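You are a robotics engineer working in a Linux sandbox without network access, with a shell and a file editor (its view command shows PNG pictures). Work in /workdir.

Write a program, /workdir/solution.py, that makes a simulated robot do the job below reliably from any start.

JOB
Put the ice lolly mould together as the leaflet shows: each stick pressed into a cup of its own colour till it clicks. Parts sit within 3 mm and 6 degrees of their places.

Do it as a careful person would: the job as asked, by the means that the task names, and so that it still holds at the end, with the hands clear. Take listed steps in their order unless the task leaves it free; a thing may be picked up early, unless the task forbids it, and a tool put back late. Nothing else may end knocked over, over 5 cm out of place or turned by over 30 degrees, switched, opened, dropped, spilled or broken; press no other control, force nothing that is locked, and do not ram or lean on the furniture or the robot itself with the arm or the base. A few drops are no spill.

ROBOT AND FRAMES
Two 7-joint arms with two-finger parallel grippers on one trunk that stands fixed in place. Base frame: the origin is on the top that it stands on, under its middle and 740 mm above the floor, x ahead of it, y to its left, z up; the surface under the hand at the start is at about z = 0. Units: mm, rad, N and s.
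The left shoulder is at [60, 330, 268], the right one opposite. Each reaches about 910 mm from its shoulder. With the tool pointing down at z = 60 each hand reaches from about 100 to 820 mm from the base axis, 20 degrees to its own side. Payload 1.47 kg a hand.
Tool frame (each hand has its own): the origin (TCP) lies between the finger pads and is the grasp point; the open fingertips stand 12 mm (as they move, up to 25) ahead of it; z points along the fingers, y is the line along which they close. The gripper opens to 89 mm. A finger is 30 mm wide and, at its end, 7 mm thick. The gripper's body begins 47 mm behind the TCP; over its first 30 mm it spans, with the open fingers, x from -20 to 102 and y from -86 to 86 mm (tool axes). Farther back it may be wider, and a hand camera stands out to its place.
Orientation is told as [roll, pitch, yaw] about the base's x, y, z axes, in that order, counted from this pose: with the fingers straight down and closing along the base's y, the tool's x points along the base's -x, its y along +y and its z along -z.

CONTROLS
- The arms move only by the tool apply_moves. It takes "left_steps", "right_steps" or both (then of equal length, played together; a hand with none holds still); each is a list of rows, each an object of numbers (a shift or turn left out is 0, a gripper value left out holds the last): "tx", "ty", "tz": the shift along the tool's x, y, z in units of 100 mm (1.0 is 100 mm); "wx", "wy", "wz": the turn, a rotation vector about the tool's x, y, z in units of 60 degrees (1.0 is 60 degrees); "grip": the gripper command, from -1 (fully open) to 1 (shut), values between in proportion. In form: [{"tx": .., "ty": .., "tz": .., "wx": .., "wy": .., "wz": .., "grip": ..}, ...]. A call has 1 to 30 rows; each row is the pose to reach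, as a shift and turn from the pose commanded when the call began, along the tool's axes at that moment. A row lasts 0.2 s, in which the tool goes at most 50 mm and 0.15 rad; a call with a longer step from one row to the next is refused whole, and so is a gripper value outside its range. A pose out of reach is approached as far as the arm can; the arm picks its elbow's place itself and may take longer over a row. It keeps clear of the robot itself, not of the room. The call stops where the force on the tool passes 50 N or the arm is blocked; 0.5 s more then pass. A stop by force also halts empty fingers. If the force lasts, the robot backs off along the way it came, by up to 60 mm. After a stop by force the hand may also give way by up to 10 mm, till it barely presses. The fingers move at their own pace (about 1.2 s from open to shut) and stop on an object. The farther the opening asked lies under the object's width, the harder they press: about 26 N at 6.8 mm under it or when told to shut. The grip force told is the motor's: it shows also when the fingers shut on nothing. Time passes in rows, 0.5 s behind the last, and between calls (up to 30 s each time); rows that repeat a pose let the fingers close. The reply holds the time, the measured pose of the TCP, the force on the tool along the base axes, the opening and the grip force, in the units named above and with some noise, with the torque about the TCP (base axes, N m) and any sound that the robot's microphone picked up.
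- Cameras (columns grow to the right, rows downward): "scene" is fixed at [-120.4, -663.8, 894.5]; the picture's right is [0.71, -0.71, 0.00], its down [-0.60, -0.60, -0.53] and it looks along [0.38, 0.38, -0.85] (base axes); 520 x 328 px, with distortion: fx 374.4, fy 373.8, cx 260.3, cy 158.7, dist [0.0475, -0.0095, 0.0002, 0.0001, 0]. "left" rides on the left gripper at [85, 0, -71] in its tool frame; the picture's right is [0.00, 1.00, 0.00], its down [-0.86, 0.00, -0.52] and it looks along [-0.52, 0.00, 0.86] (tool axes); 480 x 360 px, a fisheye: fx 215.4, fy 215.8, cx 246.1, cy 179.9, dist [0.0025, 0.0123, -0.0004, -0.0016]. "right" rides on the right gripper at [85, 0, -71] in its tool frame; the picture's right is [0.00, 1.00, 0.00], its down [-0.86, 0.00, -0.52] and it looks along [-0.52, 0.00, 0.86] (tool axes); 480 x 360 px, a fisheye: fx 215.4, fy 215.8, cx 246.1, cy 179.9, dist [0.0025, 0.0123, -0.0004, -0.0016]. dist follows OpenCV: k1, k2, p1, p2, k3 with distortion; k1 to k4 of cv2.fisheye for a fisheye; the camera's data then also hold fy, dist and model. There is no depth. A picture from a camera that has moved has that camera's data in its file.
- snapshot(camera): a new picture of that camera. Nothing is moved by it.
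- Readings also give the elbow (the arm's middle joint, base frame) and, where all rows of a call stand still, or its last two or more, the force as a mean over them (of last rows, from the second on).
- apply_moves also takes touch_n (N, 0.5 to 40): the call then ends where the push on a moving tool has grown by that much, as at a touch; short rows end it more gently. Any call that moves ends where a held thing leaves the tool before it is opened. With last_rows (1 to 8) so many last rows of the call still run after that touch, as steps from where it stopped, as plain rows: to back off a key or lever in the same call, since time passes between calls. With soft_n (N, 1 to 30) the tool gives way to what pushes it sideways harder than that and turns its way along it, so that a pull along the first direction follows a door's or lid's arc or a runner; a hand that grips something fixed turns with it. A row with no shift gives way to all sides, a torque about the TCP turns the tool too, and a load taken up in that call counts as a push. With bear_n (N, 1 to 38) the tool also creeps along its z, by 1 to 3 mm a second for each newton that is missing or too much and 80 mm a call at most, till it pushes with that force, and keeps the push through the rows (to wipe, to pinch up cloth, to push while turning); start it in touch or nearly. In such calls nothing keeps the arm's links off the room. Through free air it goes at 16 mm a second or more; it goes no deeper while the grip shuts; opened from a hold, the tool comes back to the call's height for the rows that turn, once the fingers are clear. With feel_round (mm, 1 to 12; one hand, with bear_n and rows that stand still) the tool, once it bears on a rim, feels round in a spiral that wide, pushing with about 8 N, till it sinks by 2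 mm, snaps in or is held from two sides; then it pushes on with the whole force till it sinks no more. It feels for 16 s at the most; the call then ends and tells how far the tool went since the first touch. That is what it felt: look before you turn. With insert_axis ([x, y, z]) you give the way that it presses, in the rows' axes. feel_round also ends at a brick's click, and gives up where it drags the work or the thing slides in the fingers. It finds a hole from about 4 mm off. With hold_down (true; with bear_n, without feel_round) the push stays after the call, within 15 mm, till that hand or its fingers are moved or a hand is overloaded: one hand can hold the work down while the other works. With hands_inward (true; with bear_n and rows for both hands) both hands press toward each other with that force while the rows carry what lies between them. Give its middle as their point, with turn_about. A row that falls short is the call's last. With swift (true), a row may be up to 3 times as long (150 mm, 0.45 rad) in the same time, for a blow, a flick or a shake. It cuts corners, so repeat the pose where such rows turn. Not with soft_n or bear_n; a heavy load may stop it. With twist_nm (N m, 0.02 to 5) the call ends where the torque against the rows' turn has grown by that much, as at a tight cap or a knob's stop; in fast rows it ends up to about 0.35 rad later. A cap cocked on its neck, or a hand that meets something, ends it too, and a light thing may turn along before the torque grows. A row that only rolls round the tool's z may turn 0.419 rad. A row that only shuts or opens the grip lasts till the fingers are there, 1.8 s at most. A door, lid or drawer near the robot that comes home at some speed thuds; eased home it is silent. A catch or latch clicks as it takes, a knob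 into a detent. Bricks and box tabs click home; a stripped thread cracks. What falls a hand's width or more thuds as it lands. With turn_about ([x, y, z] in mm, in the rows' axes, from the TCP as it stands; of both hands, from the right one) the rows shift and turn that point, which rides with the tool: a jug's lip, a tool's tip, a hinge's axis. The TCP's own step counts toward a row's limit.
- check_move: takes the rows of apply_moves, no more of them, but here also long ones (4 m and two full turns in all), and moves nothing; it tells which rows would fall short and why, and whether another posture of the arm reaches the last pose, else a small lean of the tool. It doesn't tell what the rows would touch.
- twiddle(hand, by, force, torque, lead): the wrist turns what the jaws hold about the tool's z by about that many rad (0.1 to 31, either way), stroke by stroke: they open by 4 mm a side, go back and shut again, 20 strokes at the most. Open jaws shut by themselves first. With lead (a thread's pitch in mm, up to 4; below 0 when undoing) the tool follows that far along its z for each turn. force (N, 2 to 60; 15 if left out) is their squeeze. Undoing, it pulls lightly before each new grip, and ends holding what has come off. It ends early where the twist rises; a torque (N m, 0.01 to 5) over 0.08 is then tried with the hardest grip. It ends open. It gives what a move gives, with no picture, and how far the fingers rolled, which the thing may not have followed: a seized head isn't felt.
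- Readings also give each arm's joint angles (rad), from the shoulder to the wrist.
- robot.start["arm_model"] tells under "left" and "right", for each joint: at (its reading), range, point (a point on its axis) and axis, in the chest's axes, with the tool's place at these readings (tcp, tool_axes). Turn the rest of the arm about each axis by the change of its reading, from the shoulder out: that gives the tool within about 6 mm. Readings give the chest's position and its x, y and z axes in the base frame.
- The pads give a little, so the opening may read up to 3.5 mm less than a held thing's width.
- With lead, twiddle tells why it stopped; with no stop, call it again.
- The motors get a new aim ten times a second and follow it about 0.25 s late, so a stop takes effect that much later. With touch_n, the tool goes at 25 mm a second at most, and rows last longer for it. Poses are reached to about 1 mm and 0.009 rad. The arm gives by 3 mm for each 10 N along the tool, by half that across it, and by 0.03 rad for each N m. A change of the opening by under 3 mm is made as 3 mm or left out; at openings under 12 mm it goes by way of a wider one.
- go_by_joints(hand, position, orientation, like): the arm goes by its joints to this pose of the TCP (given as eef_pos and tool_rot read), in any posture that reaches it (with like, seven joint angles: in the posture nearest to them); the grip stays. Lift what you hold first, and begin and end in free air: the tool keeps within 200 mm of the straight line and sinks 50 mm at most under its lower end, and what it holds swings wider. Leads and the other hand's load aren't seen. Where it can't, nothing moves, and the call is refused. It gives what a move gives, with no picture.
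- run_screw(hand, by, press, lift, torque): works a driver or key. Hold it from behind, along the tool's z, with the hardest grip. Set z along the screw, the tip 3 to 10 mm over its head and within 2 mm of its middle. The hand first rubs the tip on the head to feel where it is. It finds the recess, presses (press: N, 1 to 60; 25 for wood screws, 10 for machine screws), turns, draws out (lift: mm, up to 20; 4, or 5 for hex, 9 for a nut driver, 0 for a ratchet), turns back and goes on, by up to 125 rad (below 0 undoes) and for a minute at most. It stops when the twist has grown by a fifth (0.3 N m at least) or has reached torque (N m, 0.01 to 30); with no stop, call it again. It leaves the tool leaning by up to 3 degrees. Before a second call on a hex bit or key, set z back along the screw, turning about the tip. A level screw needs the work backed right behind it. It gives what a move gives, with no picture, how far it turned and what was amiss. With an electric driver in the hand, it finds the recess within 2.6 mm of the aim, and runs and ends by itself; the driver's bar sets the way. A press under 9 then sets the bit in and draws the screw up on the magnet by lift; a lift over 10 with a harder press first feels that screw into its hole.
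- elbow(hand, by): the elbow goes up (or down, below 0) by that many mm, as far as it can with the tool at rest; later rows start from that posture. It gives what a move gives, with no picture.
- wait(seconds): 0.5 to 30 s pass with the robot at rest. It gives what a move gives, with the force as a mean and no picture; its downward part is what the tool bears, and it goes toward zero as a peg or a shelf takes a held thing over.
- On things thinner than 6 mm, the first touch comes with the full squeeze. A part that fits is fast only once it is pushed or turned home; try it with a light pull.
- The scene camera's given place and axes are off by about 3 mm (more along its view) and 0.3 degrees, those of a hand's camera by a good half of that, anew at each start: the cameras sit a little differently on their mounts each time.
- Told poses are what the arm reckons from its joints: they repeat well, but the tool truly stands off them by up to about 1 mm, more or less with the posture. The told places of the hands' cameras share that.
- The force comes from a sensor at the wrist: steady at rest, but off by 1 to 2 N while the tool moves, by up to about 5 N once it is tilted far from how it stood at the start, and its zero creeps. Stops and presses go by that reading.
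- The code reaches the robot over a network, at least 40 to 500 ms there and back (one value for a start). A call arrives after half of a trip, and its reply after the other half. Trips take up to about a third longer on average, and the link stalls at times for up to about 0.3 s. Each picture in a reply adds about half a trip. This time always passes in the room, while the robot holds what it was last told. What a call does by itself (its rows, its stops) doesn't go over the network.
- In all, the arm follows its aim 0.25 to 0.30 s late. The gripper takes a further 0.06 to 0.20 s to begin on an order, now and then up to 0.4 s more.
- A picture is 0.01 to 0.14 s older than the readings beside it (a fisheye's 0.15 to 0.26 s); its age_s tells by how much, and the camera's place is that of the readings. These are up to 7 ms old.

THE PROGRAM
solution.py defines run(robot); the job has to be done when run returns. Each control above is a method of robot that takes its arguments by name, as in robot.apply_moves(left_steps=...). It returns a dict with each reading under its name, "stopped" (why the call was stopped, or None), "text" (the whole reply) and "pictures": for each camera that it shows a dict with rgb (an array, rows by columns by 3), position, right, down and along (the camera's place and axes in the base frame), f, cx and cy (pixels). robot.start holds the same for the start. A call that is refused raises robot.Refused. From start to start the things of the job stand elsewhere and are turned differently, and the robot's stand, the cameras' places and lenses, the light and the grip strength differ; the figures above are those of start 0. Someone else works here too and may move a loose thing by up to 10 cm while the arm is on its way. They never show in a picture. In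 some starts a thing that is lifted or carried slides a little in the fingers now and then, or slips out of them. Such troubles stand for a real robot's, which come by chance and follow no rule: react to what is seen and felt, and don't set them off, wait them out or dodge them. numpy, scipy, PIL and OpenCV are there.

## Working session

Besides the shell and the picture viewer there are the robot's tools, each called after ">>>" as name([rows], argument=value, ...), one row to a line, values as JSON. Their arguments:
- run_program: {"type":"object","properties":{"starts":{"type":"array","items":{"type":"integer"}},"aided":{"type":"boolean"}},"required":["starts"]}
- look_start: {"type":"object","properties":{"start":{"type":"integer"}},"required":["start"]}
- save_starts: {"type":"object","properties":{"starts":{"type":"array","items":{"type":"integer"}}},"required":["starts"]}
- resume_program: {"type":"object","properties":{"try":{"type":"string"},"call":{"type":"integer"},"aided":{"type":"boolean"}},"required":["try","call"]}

Start 0 reads:
time: 0.0
left_eef_pos: [385.4, -68.5, 360.2]
left_tool_rot: [0.0, 0.0, -0.002]
left_ft_force: [0.0, 0.0, 0.0]
left_ft_torque: [0.0, 0.0, 0.0]
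left_finger_gap: 88.8
left_gripper_force: 0.2
left_joint angles: [0.843, 0.136, 0.047, 1.497, -0.007, 1.508, -2.251]
left_elbow: [119.1, 260.2, 550.9]
right_eef_pos: [329.3, -454.4, 365.0]
right_tool_rot: [-0.002, 0.0, -0.002]
right_ft_force: [0.0, 0.0, 0.0]
right_ft_torque: [0.0, 0.0, 0.0]
right_finger_gap: 88.8
right_gripper_force: 0.1
right_joint angles: [-0.948, -0.654, 0.339, 2.182, 0.202, 1.587, 2.471]
right_elbow: [-7.0, -207.2, 531.0]
chest position: [-0.0, -0.0, 268.0]
chest axes: [[1.0, -0.0004, 0.0], [0.0004, 1.0, 0.0], [0.0, 0.0, 1.0]]
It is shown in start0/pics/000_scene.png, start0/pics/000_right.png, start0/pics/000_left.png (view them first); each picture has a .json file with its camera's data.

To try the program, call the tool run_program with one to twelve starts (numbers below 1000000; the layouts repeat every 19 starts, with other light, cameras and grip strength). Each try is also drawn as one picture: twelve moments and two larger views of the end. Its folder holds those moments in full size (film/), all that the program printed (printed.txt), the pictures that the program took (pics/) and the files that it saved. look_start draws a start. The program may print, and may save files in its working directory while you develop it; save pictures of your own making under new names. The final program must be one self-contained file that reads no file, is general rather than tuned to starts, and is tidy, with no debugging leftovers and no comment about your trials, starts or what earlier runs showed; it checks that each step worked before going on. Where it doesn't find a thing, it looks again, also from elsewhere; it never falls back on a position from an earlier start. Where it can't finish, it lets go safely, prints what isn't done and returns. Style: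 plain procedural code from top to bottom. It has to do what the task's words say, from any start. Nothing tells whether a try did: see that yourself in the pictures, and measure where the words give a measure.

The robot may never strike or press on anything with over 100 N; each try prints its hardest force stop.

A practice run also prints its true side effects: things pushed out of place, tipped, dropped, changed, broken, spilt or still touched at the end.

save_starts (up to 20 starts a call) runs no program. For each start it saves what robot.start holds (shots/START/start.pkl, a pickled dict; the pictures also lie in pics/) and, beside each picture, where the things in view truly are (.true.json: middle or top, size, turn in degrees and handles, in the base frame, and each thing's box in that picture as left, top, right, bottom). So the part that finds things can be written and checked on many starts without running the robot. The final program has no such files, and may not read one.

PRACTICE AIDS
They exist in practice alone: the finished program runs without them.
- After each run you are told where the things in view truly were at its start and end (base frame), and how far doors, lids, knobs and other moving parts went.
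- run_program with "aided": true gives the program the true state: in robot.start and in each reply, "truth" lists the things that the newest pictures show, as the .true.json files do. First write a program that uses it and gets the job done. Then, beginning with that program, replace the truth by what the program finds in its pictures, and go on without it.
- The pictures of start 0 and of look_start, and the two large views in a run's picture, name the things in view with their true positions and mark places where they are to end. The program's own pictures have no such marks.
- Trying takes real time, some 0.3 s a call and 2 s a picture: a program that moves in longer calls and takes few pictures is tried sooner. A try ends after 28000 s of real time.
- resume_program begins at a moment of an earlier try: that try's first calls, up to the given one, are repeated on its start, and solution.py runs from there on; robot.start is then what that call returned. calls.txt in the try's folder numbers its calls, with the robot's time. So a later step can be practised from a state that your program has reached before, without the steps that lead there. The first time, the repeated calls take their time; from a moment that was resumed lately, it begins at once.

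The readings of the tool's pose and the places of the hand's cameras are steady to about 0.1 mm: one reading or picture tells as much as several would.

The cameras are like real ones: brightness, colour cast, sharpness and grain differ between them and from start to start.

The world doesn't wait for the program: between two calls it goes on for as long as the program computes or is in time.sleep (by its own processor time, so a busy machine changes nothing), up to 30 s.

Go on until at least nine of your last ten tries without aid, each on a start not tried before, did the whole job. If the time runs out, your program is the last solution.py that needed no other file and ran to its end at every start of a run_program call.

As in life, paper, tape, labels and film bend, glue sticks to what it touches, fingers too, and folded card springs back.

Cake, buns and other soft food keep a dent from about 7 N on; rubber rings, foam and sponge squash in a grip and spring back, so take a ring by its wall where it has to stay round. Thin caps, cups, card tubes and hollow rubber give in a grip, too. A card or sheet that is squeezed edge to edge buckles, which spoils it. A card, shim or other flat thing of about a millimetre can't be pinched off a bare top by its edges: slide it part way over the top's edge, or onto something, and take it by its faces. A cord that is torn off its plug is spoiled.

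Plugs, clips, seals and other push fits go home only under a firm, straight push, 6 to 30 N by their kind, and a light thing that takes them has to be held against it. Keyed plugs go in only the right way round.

```bash
cd /workdir; ls -laR . | head -50; cat start0/pics/*.json; nproc; python3 -c "import numpy, scipy, cv2, PIL; print(numpy.__version__, scipy.__version__, cv2.__version__, PIL.__version__)"
```

```text
.:
total 16
drwxr-xr-x  4 agent agent 4096 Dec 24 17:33 .
drwxr-xr-x 22 root  root  4096 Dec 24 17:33 ..
drwxr-xr-x  2 agent agent 4096 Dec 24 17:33 pics
drwxr-xr-x  3 agent agent 4096 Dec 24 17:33 start0

./pics:
total 8
drwxr-xr-x 2 agent agent 4096 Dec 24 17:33 .
drwxr-xr-x 4 agent agent 4096 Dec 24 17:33 ..

./start0:
total 12
drwxr-xr-x 3 agent agent 4096 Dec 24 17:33 .
drwxr-xr-x 4 agent agent 4096 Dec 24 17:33 ..
drwxr-xr-x 2 agent agent 4096 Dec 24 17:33 pics

./start0/pics:
total 852
drwxr-xr-x 2 agent agent   4096 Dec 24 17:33 .
drwxr-xr-x 3 agent agent   4096 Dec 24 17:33 ..
-rw-r--r-- 1 agent agent    269 Jan  1  1970 000_left.json
-rw-r--r-- 1 agent agent 304215 Jan  1  1970 000_left.png
-rw-r--r-- 1 agent agent    272 Jan  1  1970 000_right.json
-rw-r--r-- 1 agent agent 278063 Jan  1  1970 000_right.png
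-rw-r--r-- 1 agent agent    271 Jan  1  1970 000_scene.json
-rw-r--r-- 1 agent agent 263360 Jan  1  1970 000_scene.png
{"position": [300.7, -68.3, 430.3], "right": [0.0003, 1.0, 0.0005], "down": [0.8555, -0.0005, 0.5178], "along": [0.5178, 0.0003, -0.8555], "f": 215.4, "cx": 246.1, "cy": 179.9, "fy": 215.8, "dist": [0.0025, 0.0123, -0.0004, -0.0016], "model": "fisheye", "age_s": 0.237}{"position": [244.0, -454.1, 435.8], "right": [0.0012, 1.0, -0.0011], "down": [0.8553, -0.0004, 0.5181], "along": [0.5181, -0.0016, -0.8553], "f": 215.4, "cx": 246.1, "cy": 179.9, "fy": 215.8, "dist": [0.0025, 0.0123, -0.0004, -0.0016], "model": "fisheye", "age_s": 0.245}{"position": [-120.4, -663.8, 894.5], "right": [0.7081, -0.7061, 0.0], "down": [-0.5983, -0.6, -0.5311], "along": [0.375, 0.3761, -0.8473], "f": 374.4, "cx": 260.3, "cy": 158.7, "fy": 373.8, "dist": [0.0475, -0.0095, 0.0002, 0.0001, 0], "model": "radial", "age_s": 0.026}2
2.3.5 1.16.1 4.12.0 12.3.0
```

View /workdir/start0/pics/000_scene.png

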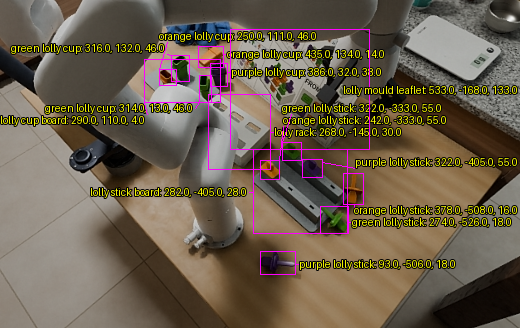

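View /workdir/start0/pics/000_left.png

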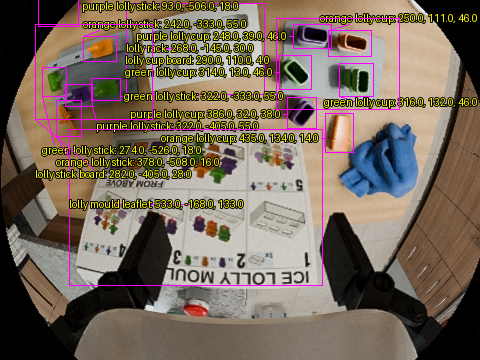

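View /workdir/start0/pics/000_right.png

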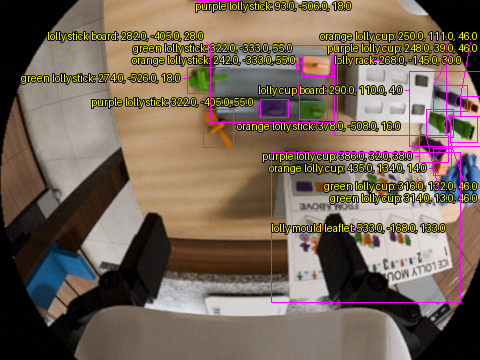

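>>> save_starts(starts=[0,1,2,3,4,5,6,7,8,9,10,11,12,13,14,15,16,17,18])

```text
shots/0: start.pkl, pics/000_scene.true.json, pics/000_right.true.json, pics/000_left.true.json
shots/1: start.pkl, pics/000_scene.true.json, pics/000_right.true.json, pics/000_left.true.json
shots/2: start.pkl, pics/000_scene.true.json, pics/000_right.true.json, pics/000_left.true.json
shots/3: start.pkl, pics/000_scene.true.json, pics/000_right.true.json, pics/000_left.true.json
shots/4: start.pkl, pics/000_scene.true.json, pics/000_right.true.json, pics/000_left.true.json
shots/5: start.pkl, pics/000_scene.true.json, pics/000_right.true.json, pics/000_left.true.json
shots/6: start.pkl, pics/000_scene.true.json, pics/000_right.true.json, pics/000_left.true.json
shots/7: start.pkl, pics/000_scene.true.json, pics/000_right.true.json, pics/000_left.true.json
shots/8: start.pkl, pics/000_scene.true.json, pics/000_right.true.json, pics/000_left.true.json
shots/9: start.pkl, pics/000_scene.true.json, pics/000_right.true.json, pics/000_left.true.json
shots/10: start.pkl, pics/000_scene.true.json, pics/000_right.true.json, pics/000_left.true.json
shots/11: start.pkl, pics/000_scene.true.json, pics/000_right.true.json, pics/000_left.true.json
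shots/12: start.pkl, pics/000_scene.true.json, pics/000_right.true.json, pics/000_left.true.json
shots/13: start.pkl, pics/000_scene.true.json, pics/000_right.true.json, pics/000_left.true.json
shots/14: start.pkl, pics/000_scene.true.json, pics/000_right.true.json, pics/000_left.true.json
shots/15: start.pkl, pics/000_scene.true.json, pics/000_right.true.json, pics/000_left.true.json
shots/16: start.pkl, pics/000_scene.true.json, pics/000_right.true.json, pics/000_left.true.json
shots/17: start.pkl, pics/000_scene.true.json, pics/000_right.true.json, pics/000_left.true.json
shots/18: start.pkl, pics/000_scene.true.json, pics/000_right.true.json, pics/000_left.true.json
```

```bash
cd /workdir; ls shots/0 shots/0/pics; cat shots/0/pics/000_scene.true.json; echo; cat shots/0/pics/000_left.true.json | head -c 1500; python3 -c "
import pickle
s=pickle.load(open('shots/0/start.pkl','rb'))
for k,v in s.items():
    if k=='pictures':
        for c,p in v.items(): print(c,{a:(b if a!='rgb' else b.shape) for a,b in p.items()})
    else: print(k,':',v)
"
```

```text
shots/0:
pics
start.pkl

shots/0/pics:
000_left.json
000_left.png
000_left.true.json
000_right.json
000_right.png
000_right.true.json
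000_scene.json
000_scene.png
000_scene.true.json
{"time_s": 0.0, "things": [{"name": "lolly rack", "centre": [268.0, -145.0, 30.0], "size": [200.0, 124.0, 60.0], "yaw": -84.0, "tilt": 0, "foot_top_z": [0.0, 60.0], "box": [208, 94, 270, 169]}, {"name": "purple lolly cup", "centre": [248.0, 39.0, 46.0], "size": [50.0, 32.0, 75.0], "yaw": -91.0, "tilt": 0, "foot_top_z": [8.0, 83.0]}, {"name": "orange lolly cup", "centre": [435.0, 134.0, 14.0], "size": [50.0, 32.0, 75.0], "yaw": 88.0, "tilt": 82, "foot_top_z": [-7.0, 35.0], "box": [198, 46, 223, 67]}, {"name": "green lolly cup", "centre": [316.0, 132.0, 46.0], "size": [50.0, 32.0, 75.0], "yaw": -175.0, "tilt": 0, "foot_top_z": [8.0, 83.0], "box": [171, 55, 189, 81]}, {"name": "green lolly cup", "centre": [314.0, 13.0, 46.0], "size": [50.0, 32.0, 75.0], "yaw": 46.0, "tilt": 0, "foot_top_z": [8.0, 83.0], "box": [199, 75, 211, 102]}, {"name": "orange lolly cup", "centre": [250.0, 111.0, 46.0], "size": [50.0, 32.0, 75.0], "yaw": -91.0, "tilt": 0, "foot_top_z": [8.0, 83.0], "box": [159, 69, 176, 85]}, {"name": "purple lolly cup", "centre": [386.0, 32.0, 38.0], "size": [50.0, 32.0, 75.0], "yaw": 146.0, "tilt": 0, "foot_top_z": [0.0, 75.0], "box": [210, 63, 227, 86]}, {"name": "purple lolly stick", "centre": [322.0, -405.0, 55.0], "size": [48.0, 30.0, 85.0], "yaw": -90.0, "tilt": 0, "foot_top_z": [12.0, 97.0], "box": [302, 159, 322, 177]}, {"name": "orange lolly stick", "centre": [242.0, -333.0, 55.0], "size": [48.0, 30.0, 85.0], "yaw": -90.0, "tilt": 0, "foot_top_z": [12.0, 97.0], "box": [260, 160, 279, 179]}, {"name": "green lolly stick", "centre": [274.0, -526.0, 18.0], "size": [48.0, 30.0, 85.0], "yaw": 6.0, "tilt": 111, "foot_top_z": [-11.0, 47.0], "box": [320, 206, 348, 233]}, {"name": "green lolly stick", "centre": [322.0, -333.0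, 55.0], "size": [48.0, 30.0, 85.0], "yaw": -90.0, "tilt": 0, "foot_top_z": [12.0, 97.0], "box": [282, 142, 301, 160]}, {"name": "orange lolly stick", "centre": [378.0, -508.0, 16.0], "size": [48.0, 30.0, 85.0], "yaw": -56.0, "tilt": 98, "foot_top_z": [-5.0, 37.0], "box": [343, 173, 363, 204]}, {"name": "purple lolly stick", "centre": [93.0, -506.0, 18.0], "size": [48.0, 30.0, 85.0], "yaw": 33.0, "tilt": 111, "foot_top_z": [-11.0, 47.0], "box": [260, 251, 295, 274]}, {"name": "lolly mould leaflet", "centre": [533.0, -168.0, 133.0], "size": [420.0, 193.0, 265.0], "yaw": -91.0, "tilt": 0, "foot_top_z": [0.0, 265.0], "box": [230, 29, 369, 149]}, {"name": "lolly stick board", "centre": [282.0, -405.0, 28.0], "size": [220.0, 150.0, 56.0], "yaw": -90.0, "tilt": 0, "foot_top_z": [0.0, 56.0], "box": [253, 149, 347, 233]}, {"name": "lolly cup board", "centre": [290.0, 110.0, 4.0], "size": [220.0, 150.0, 8.0], "yaw": -91.0, "tilt": 0, "foot_top_z": [0.0, 8.0], "box": [144, 59, 220, 102]}]}
{"time_s": 0.0, "things": [{"name": "lolly rack", "centre": [268.0, -145.0, 30.0], "size": [200.0, 124.0, 60.0], "yaw": -84.0, "tilt": 0, "foot_top_z": [0.0, 60.0], "box": [126, 3, 264, 94]}, {"name": "purple lolly cup", "centre": [248.0, 39.0, 46.0], "size": [50.0, 32.0, 75.0], "yaw": -91.0, "tilt": 0, "foot_top_z": [8.0, 83.0], "box": [293, 24, 331, 48]}, {"name": "orange lolly cup", "centre": [435.0, 134.0, 14.0], "size": [50.0, 32.0, 75.0], "yaw": 88.0, "tilt": 82, "foot_top_z": [-7.0, 35.0], "box": [325, 113, 353, 152]}, {"name": "green lolly cup", "centre": [316.0, 132.0, 46.0], "size": [50.0, 32.0, 75.0], "yaw": -175.0, "tilt": 0, "foot_top_z": [8.0, 83.0], "box": [339, 63, 373, 96]}, {"name": "green lolly cup", "centre": [314.0, 13.0, 46.0], "size": [50.0, 32.0, 75.0], "yaw": 46.0, "tilt":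 0, "foot_top_z": [8.0, 83.0], "box": [279, 55, 311, 89]}, {"name": "orange lolly cup", "centre": [250.0, 111.0, 46.0], "size": [50.0, 32.0, 75.0], "yaw": -91.0, "tilt": 0, "foot_top_z": [8.0, 83.0], "box": [328, 30, 371, 56]}, {"name": "purple lolly cup", "centre": [386.0, 32.0, 38.0], "size": [50.0, 32.0, 75.0], "yaw": 146.0, "tilt": 0, "foot_top_z": [0.0, 75.0], "box": [287, 97, 316, 128]}, {"name": "purple lolly stick", "centre": [322.0, -405.0, 55.0], "size": [48.0, 30.0, 85.0], "yaw": -90.0, "tilt": 0, "foot_top_z": [12.0, 97.0], "box": [65, 84, 92, 106]}, {"name": "orange lolly stick", "centre": [242.0, -333.0, 55.0], "size": [48.0, 30.0, 85.0], "yaw": -90.0, "tilt": 0, "foot_stopped : None
text : time: 0.0
left_eef_pos: [385.4, -68.5, 360.2]
left_tool_rot: [0.0, 0.0, -0.002]
left_ft_force: [0.0, 0.0, 0.0]
left_ft_torque: [0.0, 0.0, 0.0]
left_finger_gap: 88.8
left_gripper_force: 0.2
left_joint angles: [0.843, 0.136, 0.047, 1.497, -0.007, 1.508, -2.251]
left_elbow: [119.1, 260.2, 550.9]
right_eef_pos: [329.3, -454.4, 365.0]
right_tool_rot: [-0.002, 0.0, -0.002]
right_ft_force: [0.0, 0.0, 0.0]
right_ft_torque: [0.0, 0.0, 0.0]
right_finger_gap: 88.8
right_gripper_force: 0.1
right_joint angles: [-0.948, -0.654, 0.339, 2.182, 0.202, 1.587, 2.471]
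right_elbow: [-7.0, -207.2, 531.0]
chest position: [-0.0, -0.0, 268.0]
chest axes: [[1.0, -0.0004, 0.0], [0.0004, 1.0, 0.0], [0.0, 0.0, 1.0]]
time : 0.0
left_eef_pos : [385.4, -68.5, 360.2]
left_tool_rot : [0.0, 0.0, -0.002]
left_ft_force : [0.0, 0.0, 0.0]
left_ft_torque : [0.0, 0.0, 0.0]
left_finger_gap : 88.8
left_gripper_force : 0.2
left_joint angles : [0.843, 0.136, 0.047, 1.497, -0.007, 1.508, -2.251]
left_elbow : [119.1, 260.2, 550.9]
right_eef_pos : [329.3, -454.4, 365.0]
right_tool_rot : [-0.002, 0.0, -0.002]
right_ft_force : [0.0, 0.0, 0.0]
right_ft_torque : [0.0, 0.0, 0.0]
right_finger_gap : 88.8
right_gripper_force : 0.1
right_joint angles : [-0.948, -0.654, 0.339, 2.182, 0.202, 1.587, 2.471]
right_elbow : [-7.0, -207.2, 531.0]
chest position : [-0.0, -0.0, 268.0]
chest axes : [[1.0, -0.0004, 0.0], [0.0004, 1.0, 0.0], [0.0, 0.0, 1.0]]
scene {'position': array([-120.4, -663.8,  894.5]), 'right': array([ 0.7081, -0.7061,  0.    ]), 'down': array([-0.5983, -0.6   , -0.5311]), 'along': array([ 0.375 ,  0.3761, -0.8473]), 'f': 374.4, 'cx': 260.3, 'cy': 158.7, 'fy': 373.8, 'dist': array([ 0.0475, -0.0095,  0.0002,  0.0001,  0.    ]), 'model': 'radial', 'age_s': 0.026, 'rgb': (328, 520, 3)}
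right {'position': array([ 244. , -454.1,  435.8]), 'right': array([ 0.0012,  1.    , -0.0011]), 'down': array([ 8.553e-01, -4.000e-04,  5.181e-01]), 'along': array([ 0.5181, -0.0016, -0.8553]), 'f': 215.4, 'cx': 246.1, 'cy': 179.9, 'fy': 215.8, 'dist': array([ 0.0025,  0.0123, -0.0004, -0.0016]), 'model': 'fisheye', 'age_s': 0.245, 'rgb': (360, 480, 3)}
left {'position': array([300.7, -68.3, 430.3]), 'right': array([3.e-04, 1.e+00, 5.e-04]), 'down': array([ 8.555e-01, -5.000e-04,  5.178e-01]), 'along': array([ 5.178e-01,  3.000e-04, -8.555e-01]), 'f': 215.4, 'cx': 246.1, 'cy': 179.9, 'fy': 215.8, 'dist': array([ 0.0025,  0.0123, -0.0004, -0.0016]), 'model': 'fisheye', 'age_s': 0.237, 'rgb': (360, 480, 3)}
arm_model : {'left': {'at': [0.84387, 0.13648, 0.0466, 1.49732, -0.00663, 1.50849, -2.25165], 'range': [[-3.05433, 3.05433], [-2.02458, 2.05949], [-3.05433, 3.05433], [-0.05236, 3.15905], [-3.05433, 3.05433], [-1.65806, 3.10669], [-3.05433, 3.05433]], 'point': [[60.0, 330.0, 0.0], [60.0, 330.0, 0.0], [86.5, 300.2, 290.3], [119.2, 259.8, 283.2], [337.7, -9.4, 339.0], [337.7, -9.4, 339.0], [385.5, -68.5, 241.9]], 'axis': [[0.0, 0.0, -1.0], [0.7472, 0.6646, 0.0], [-0.0904, 0.1017, -0.9907], [0.7771, 0.6294, -0.0063], [-0.6278, 0.7758, 0.0629], [0.7774, 0.6291, 0.0003], [0.0001, -0.0006, 1.0]], 'slides': [False, False, False, False, False, False, False], 'tcp': [385.5, -68.4, 92.1], 'tool_axes': [[-1.0, 0.0005, 0.0001], [0.0005, 1.0, 0.0006], [-0.0001, 0.0006, -1.0]]}, 'right': {'at': [-0.94736, -0.65502, 0.33877, 2.18166, 0.20316, 1.58563, 2.47121], 'range': [[-3.05433, 3.05433], [-2.02458, 2.05949], [-3.05433, 3.05433], [-0.05236, 3.15905], [-3.05433, 3.05433], [-1.65806, 3.10669], [-3.05433, 3.05433]], 'point': [[60.0, -330.0, 0.0], [60.0, -330.0, 0.0], [-44.2, -185.1,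 232.4], [-7.1, -206.8, 262.5], [269.8, -406.9, 343.9], [269.8, -406.9, 343.9], [329.3, -454.3, 246.9]], 'axis': [[0.0, 0.0, 1.0], [0.8119, 0.5838, 0.0], [-0.3557, 0.4946, 0.793], [0.612, 0.7645, -0.2024], [0.7826, -0.6223, 0.0159], [0.6224, 0.7827, -0.0007], [0.0003, -0.0012, -1.0]], 'slides': [False, False, False, False, False, False, False], 'tcp': [329.3, -454.5, 97.1], 'tool_axes': [[-1.0, 0.0013, -0.0003], [0.0013, 1.0, -0.0012], [0.0003, -0.0012, -1.0]]}}
```

>>> look_start(start=1)

```text
time: 0.0
left_eef_pos: [318.9, -31.5, 368.8]
left_tool_rot: [0.0, 0.0, 0.0]
left_ft_force: [0.0, 0.0, 0.0]
left_ft_torque: [0.0, 0.0, 0.0]
left_finger_gap: 88.9
left_gripper_force: 0.0
left_joint angles: [0.623, -0.112, 0.304, 1.754, 0.033, 1.494, -2.22]
left_elbow: [65.1, 306.8, 564.9]
right_eef_pos: [372.1, -462.6, 312.6]
right_tool_rot: [-0.002, 0.002, 0.0]
right_ft_force: [0.0, 0.0, 0.0]
right_ft_torque: [0.0, 0.0, 0.0]
right_finger_gap: 88.9
right_gripper_force: 0.0
right_joint angles: [-1.045, -0.559, 0.494, 2.243, 0.255, 1.408, 2.484]
right_elbow: [23.1, -216.9, 541.0]
chest position: [0.1, -0.1, 268.1]
chest axes: [[1.0, 0.0, 0.0], [0.0, 1.0, 0.0], [0.0, 0.0, 1.0]]
pictures: runs/002_start1/pics/000_scene.png, runs/002_start1/pics/000_right.png, runs/002_start1/pics/000_left.png
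```

```bash
cd /workdir; mkdir -p v; python3 -c "
from PIL import Image
for s in [0]:
  for c in ['scene','left','right']:
    im=Image.open(f'shots/{s}/pics/000_{c}.png'); im=im.resize((im.width*3,im.height*3),Image.LANCZOS)
    if c!='scene': im=im.rotate(180)
    im.save(f'v/s{s}_{c}.png')
"
```

```text
(no output)
```

View /workdir/v/s0_scene.png

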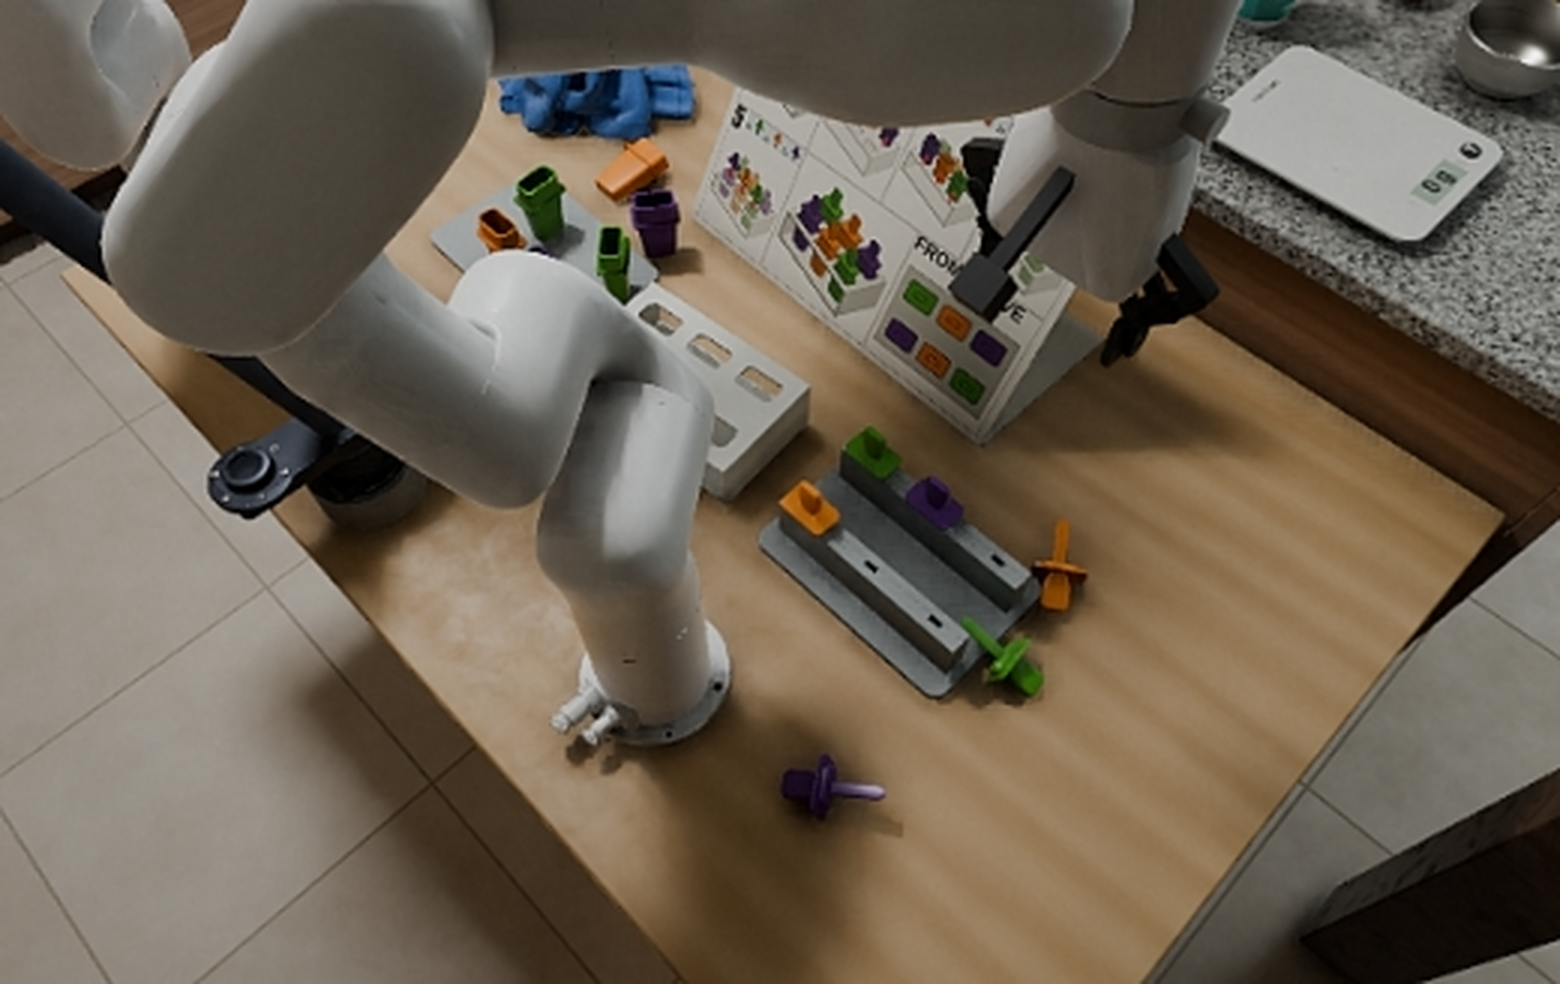

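View /workdir/v/s0_left.png

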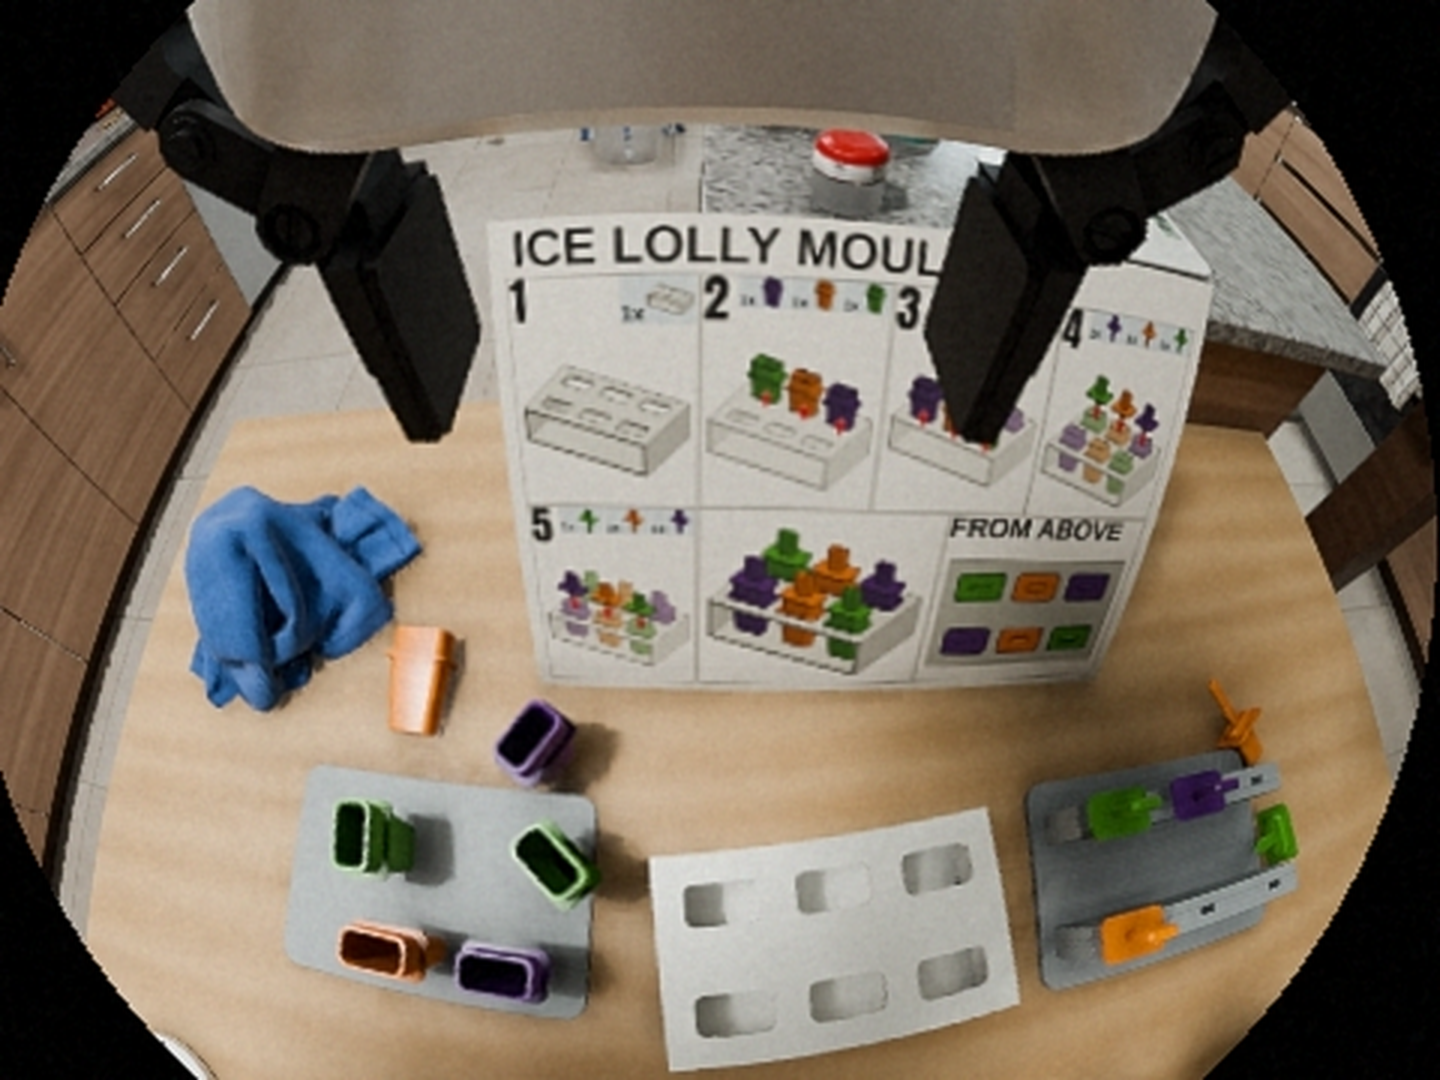

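View /workdir/v/s0_right.png

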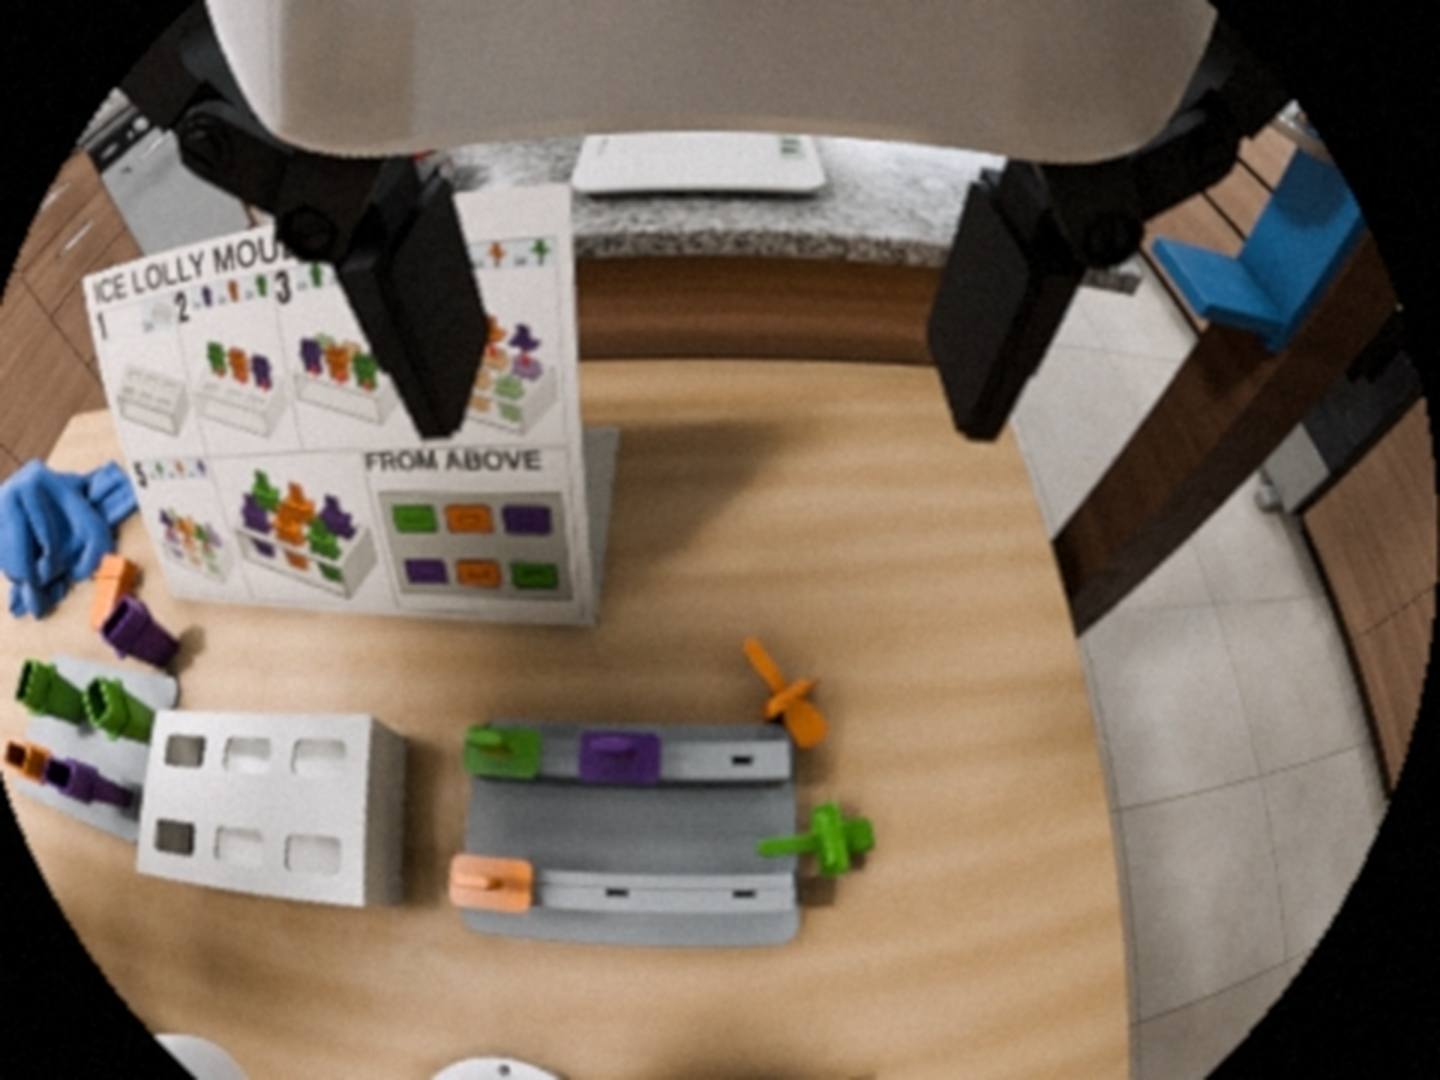

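```bash
cd /workdir; cat > truths.py <<'E'
import json,glob
for s in range(19):
    seen={}
    for c in ['scene','left','right']:
        for t in json.load(open(f'shots/{s}/pics/000_{c}.true.json'))['things']:
            seen[(t['name'],tuple(t['centre']))]=t
    print('== start',s)
    for k in sorted(seen,key=lambda k:(k[0].split()[-1],k[0])):
        t=seen[k]; print('  ',t['name'].replace('lolly ',''),[int(v) for v in t['centre']],'yaw',int(t['yaw']),'tilt',t['tilt'], [int(v) for v in t['size']] if s<2 or 'lolly cup'not in t['name'][-9:] and 'lolly stick' not in t['name'][-11:] else '', {a:b for a,b in t.items() if a not in('name','centre','size','yaw','tilt','foot_top_z','box')} or '')
E
python3 truths.py
```

```text
== start 0
   cup board [290, 110, 4] yaw -91 tilt 0 [220, 150, 8] 
   stick board [282, -405, 28] yaw -90 tilt 0 [220, 150, 56] 
   green cup [316, 132, 46] yaw -175 tilt 0 [50, 32, 75] 
   green cup [314, 13, 46] yaw 46 tilt 0 [50, 32, 75] 
   orange cup [435, 134, 14] yaw 88 tilt 82 [50, 32, 75] 
   orange cup [250, 111, 46] yaw -91 tilt 0 [50, 32, 75] 
   purple cup [248, 39, 46] yaw -91 tilt 0 [50, 32, 75] 
   purple cup [386, 32, 38] yaw 146 tilt 0 [50, 32, 75] 
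   mould leaflet [533, -168, 133] yaw -91 tilt 0 [420, 193, 265] 
   rack [268, -145, 30] yaw -84 tilt 0 [200, 124, 60] 
   green stick [274, -526, 18] yaw 6 tilt 111 [48, 30, 85] 
   green stick [322, -333, 55] yaw -90 tilt 0 [48, 30, 85] 
   orange stick [242, -333, 55] yaw -90 tilt 0 [48, 30, 85] 
   orange stick [378, -508, 16] yaw -56 tilt 98 [48, 30, 85] 
   purple stick [322, -405, 55] yaw -90 tilt 0 [48, 30, 85] 
   purple stick [93, -506, 18] yaw 33 tilt 111 [48, 30, 85] 
== start 1
   cup board [278, 43, 4] yaw -93 tilt 0 [220, 150, 8] 
   stick board [289, -455, 28] yaw -95 tilt 0 [220, 150, 56] 
   green cup [233, 66, 46] yaw -5 tilt 0 [50, 32, 75] 
   green cup [313, -31, 46] yaw -93 tilt 0 [50, 32, 75] 
   orange cup [318, 40, 46] yaw -93 tilt 0 [50, 32, 75] 
   orange cup [386, -44, 38] yaw -40 tilt 0 [50, 32, 75] 
   purple cup [240, -1, 46] yaw -66 tilt 0 [50, 32, 75] 
   purple cup [322, 112, 46] yaw -93 tilt 0 [50, 32, 75] 
   mould leaflet [539, -153, 133] yaw -92 tilt 0 [420, 193, 265] 
   rack [266, -192, 30] yaw -18 tilt 0 [200, 124, 60] 
   green stick [243, -523, 55] yaw -95 tilt 0 [48, 30, 85] 
   green stick [335, -387, 55] yaw -95 tilt 0 [48, 30, 85] 
   orange stick [255, -380, 55] yaw -95 tilt 0 [48, 30, 85] 
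   orange stick [377, -553, 18] yaw 111 tilt 111 [48, 30, 85] 
   purple stick [328, -459, 55] yaw -95 tilt 0 [48, 30, 85] 
   purple stick [249, -452, 55] yaw -95 tilt 0 [48, 30, 85] 
== start 2
   cup board [282, 45, 4] yaw -90 tilt 0 [220, 150, 8] 
   green cup [256, 112, 46] yaw 28 tilt 0  
   green cup [337, -13, 46] yaw 77 tilt 0  
   orange cup [401, 80, 14] yaw 99 tilt 82  
   orange cup [242, 45, 46] yaw -90 tilt 0  
   purple cup [218, -24, 46] yaw -10 tilt 0  
   purple cup [351, 118, 46] yaw 73 tilt 0  
   mould leaflet [546, -163, 133] yaw -88 tilt 0 [420, 193, 265] 
   rack [292, -184, 30] yaw 9 tilt 0 [200, 124, 60] 
   green stick [177, -509, 18] yaw 164 tilt 111  
   green stick [374, -372, 22] yaw 3 tilt 114  
   orange stick [185, -436, 18] yaw -93 tilt 111  
   orange stick [282, -542, 26] yaw 153 tilt 111  
   purple stick [341, -442, 54] yaw -179 tilt 3  
   purple stick [242, -455, 55] yaw -90 tilt 0  
== start 3
   cup board [288, 36, 4] yaw -84 tilt 0 [220, 150, 8] 
   green cup [241, 103, 46] yaw -84 tilt 0  
   green cup [322, -58, 46] yaw 108 tilt 0  
   orange cup [328, 40, 46] yaw -84 tilt 0  
   orange cup [122, 11, 14] yaw -111 tilt 82  
   purple cup [267, -67, 46] yaw 113 tilt 0  
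   purple cup [321, 111, 46] yaw -84 tilt 0  
   mould leaflet [538, -156, 133] yaw -89 tilt 0 [420, 193, 265] 
   rack [253, -203, 30] yaw -177 tilt 0 [200, 124, 60] 
   green stick [282, -572, 18] yaw -10 tilt 111  
   green stick [375, -356, 22] yaw -156 tilt 114  
   orange stick [242, -383, 55] yaw -90 tilt 0  
   orange stick [352, -553, 26] yaw 126 tilt 124  
   purple stick [322, -455, 55] yaw -90 tilt 0  
   purple stick [263, -458, 53] yaw -19 tilt 8  Traceback (most recent call last):
  File "/workdir/truths.py", line 9, in <module>
    t=seen[k]; print('  ',t['name'].replace('lolly ',''),[int(v) for v in t['centre']],'yaw',int(t['yaw']),'tilt',t['tilt'], [int(v) for v in t['size']] if s<2 or 'lolly cup'not in t['name'][-9:] and 'lolly stick' not in t['name'][-11:] else '', {a:b for a,b in t.items() if a not in('name','centre','size','yaw','tilt','foot_top_z','box')} or '')
                                                                                                 ~^^^^^^^
KeyError: 'yaw'
```

```bash
cd /workdir; python3 -c "
from PIL import Image
for n,ss in enumerate([range(1,7),range(7,13),range(13,19)]):
  W=Image.new('RGB',(480*4,360*3))
  for i,s in enumerate(ss):
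    for j,c in enumerate(['left','right']):
      im=Image.open(f'shots/{s}/pics/000_{c}.png').rotate(180)
      W.paste(im,((i%2)*960+j*480,(i//2)*360))
  W.save(f'v/all{n}.png')
"
```

```text
(no output)
```

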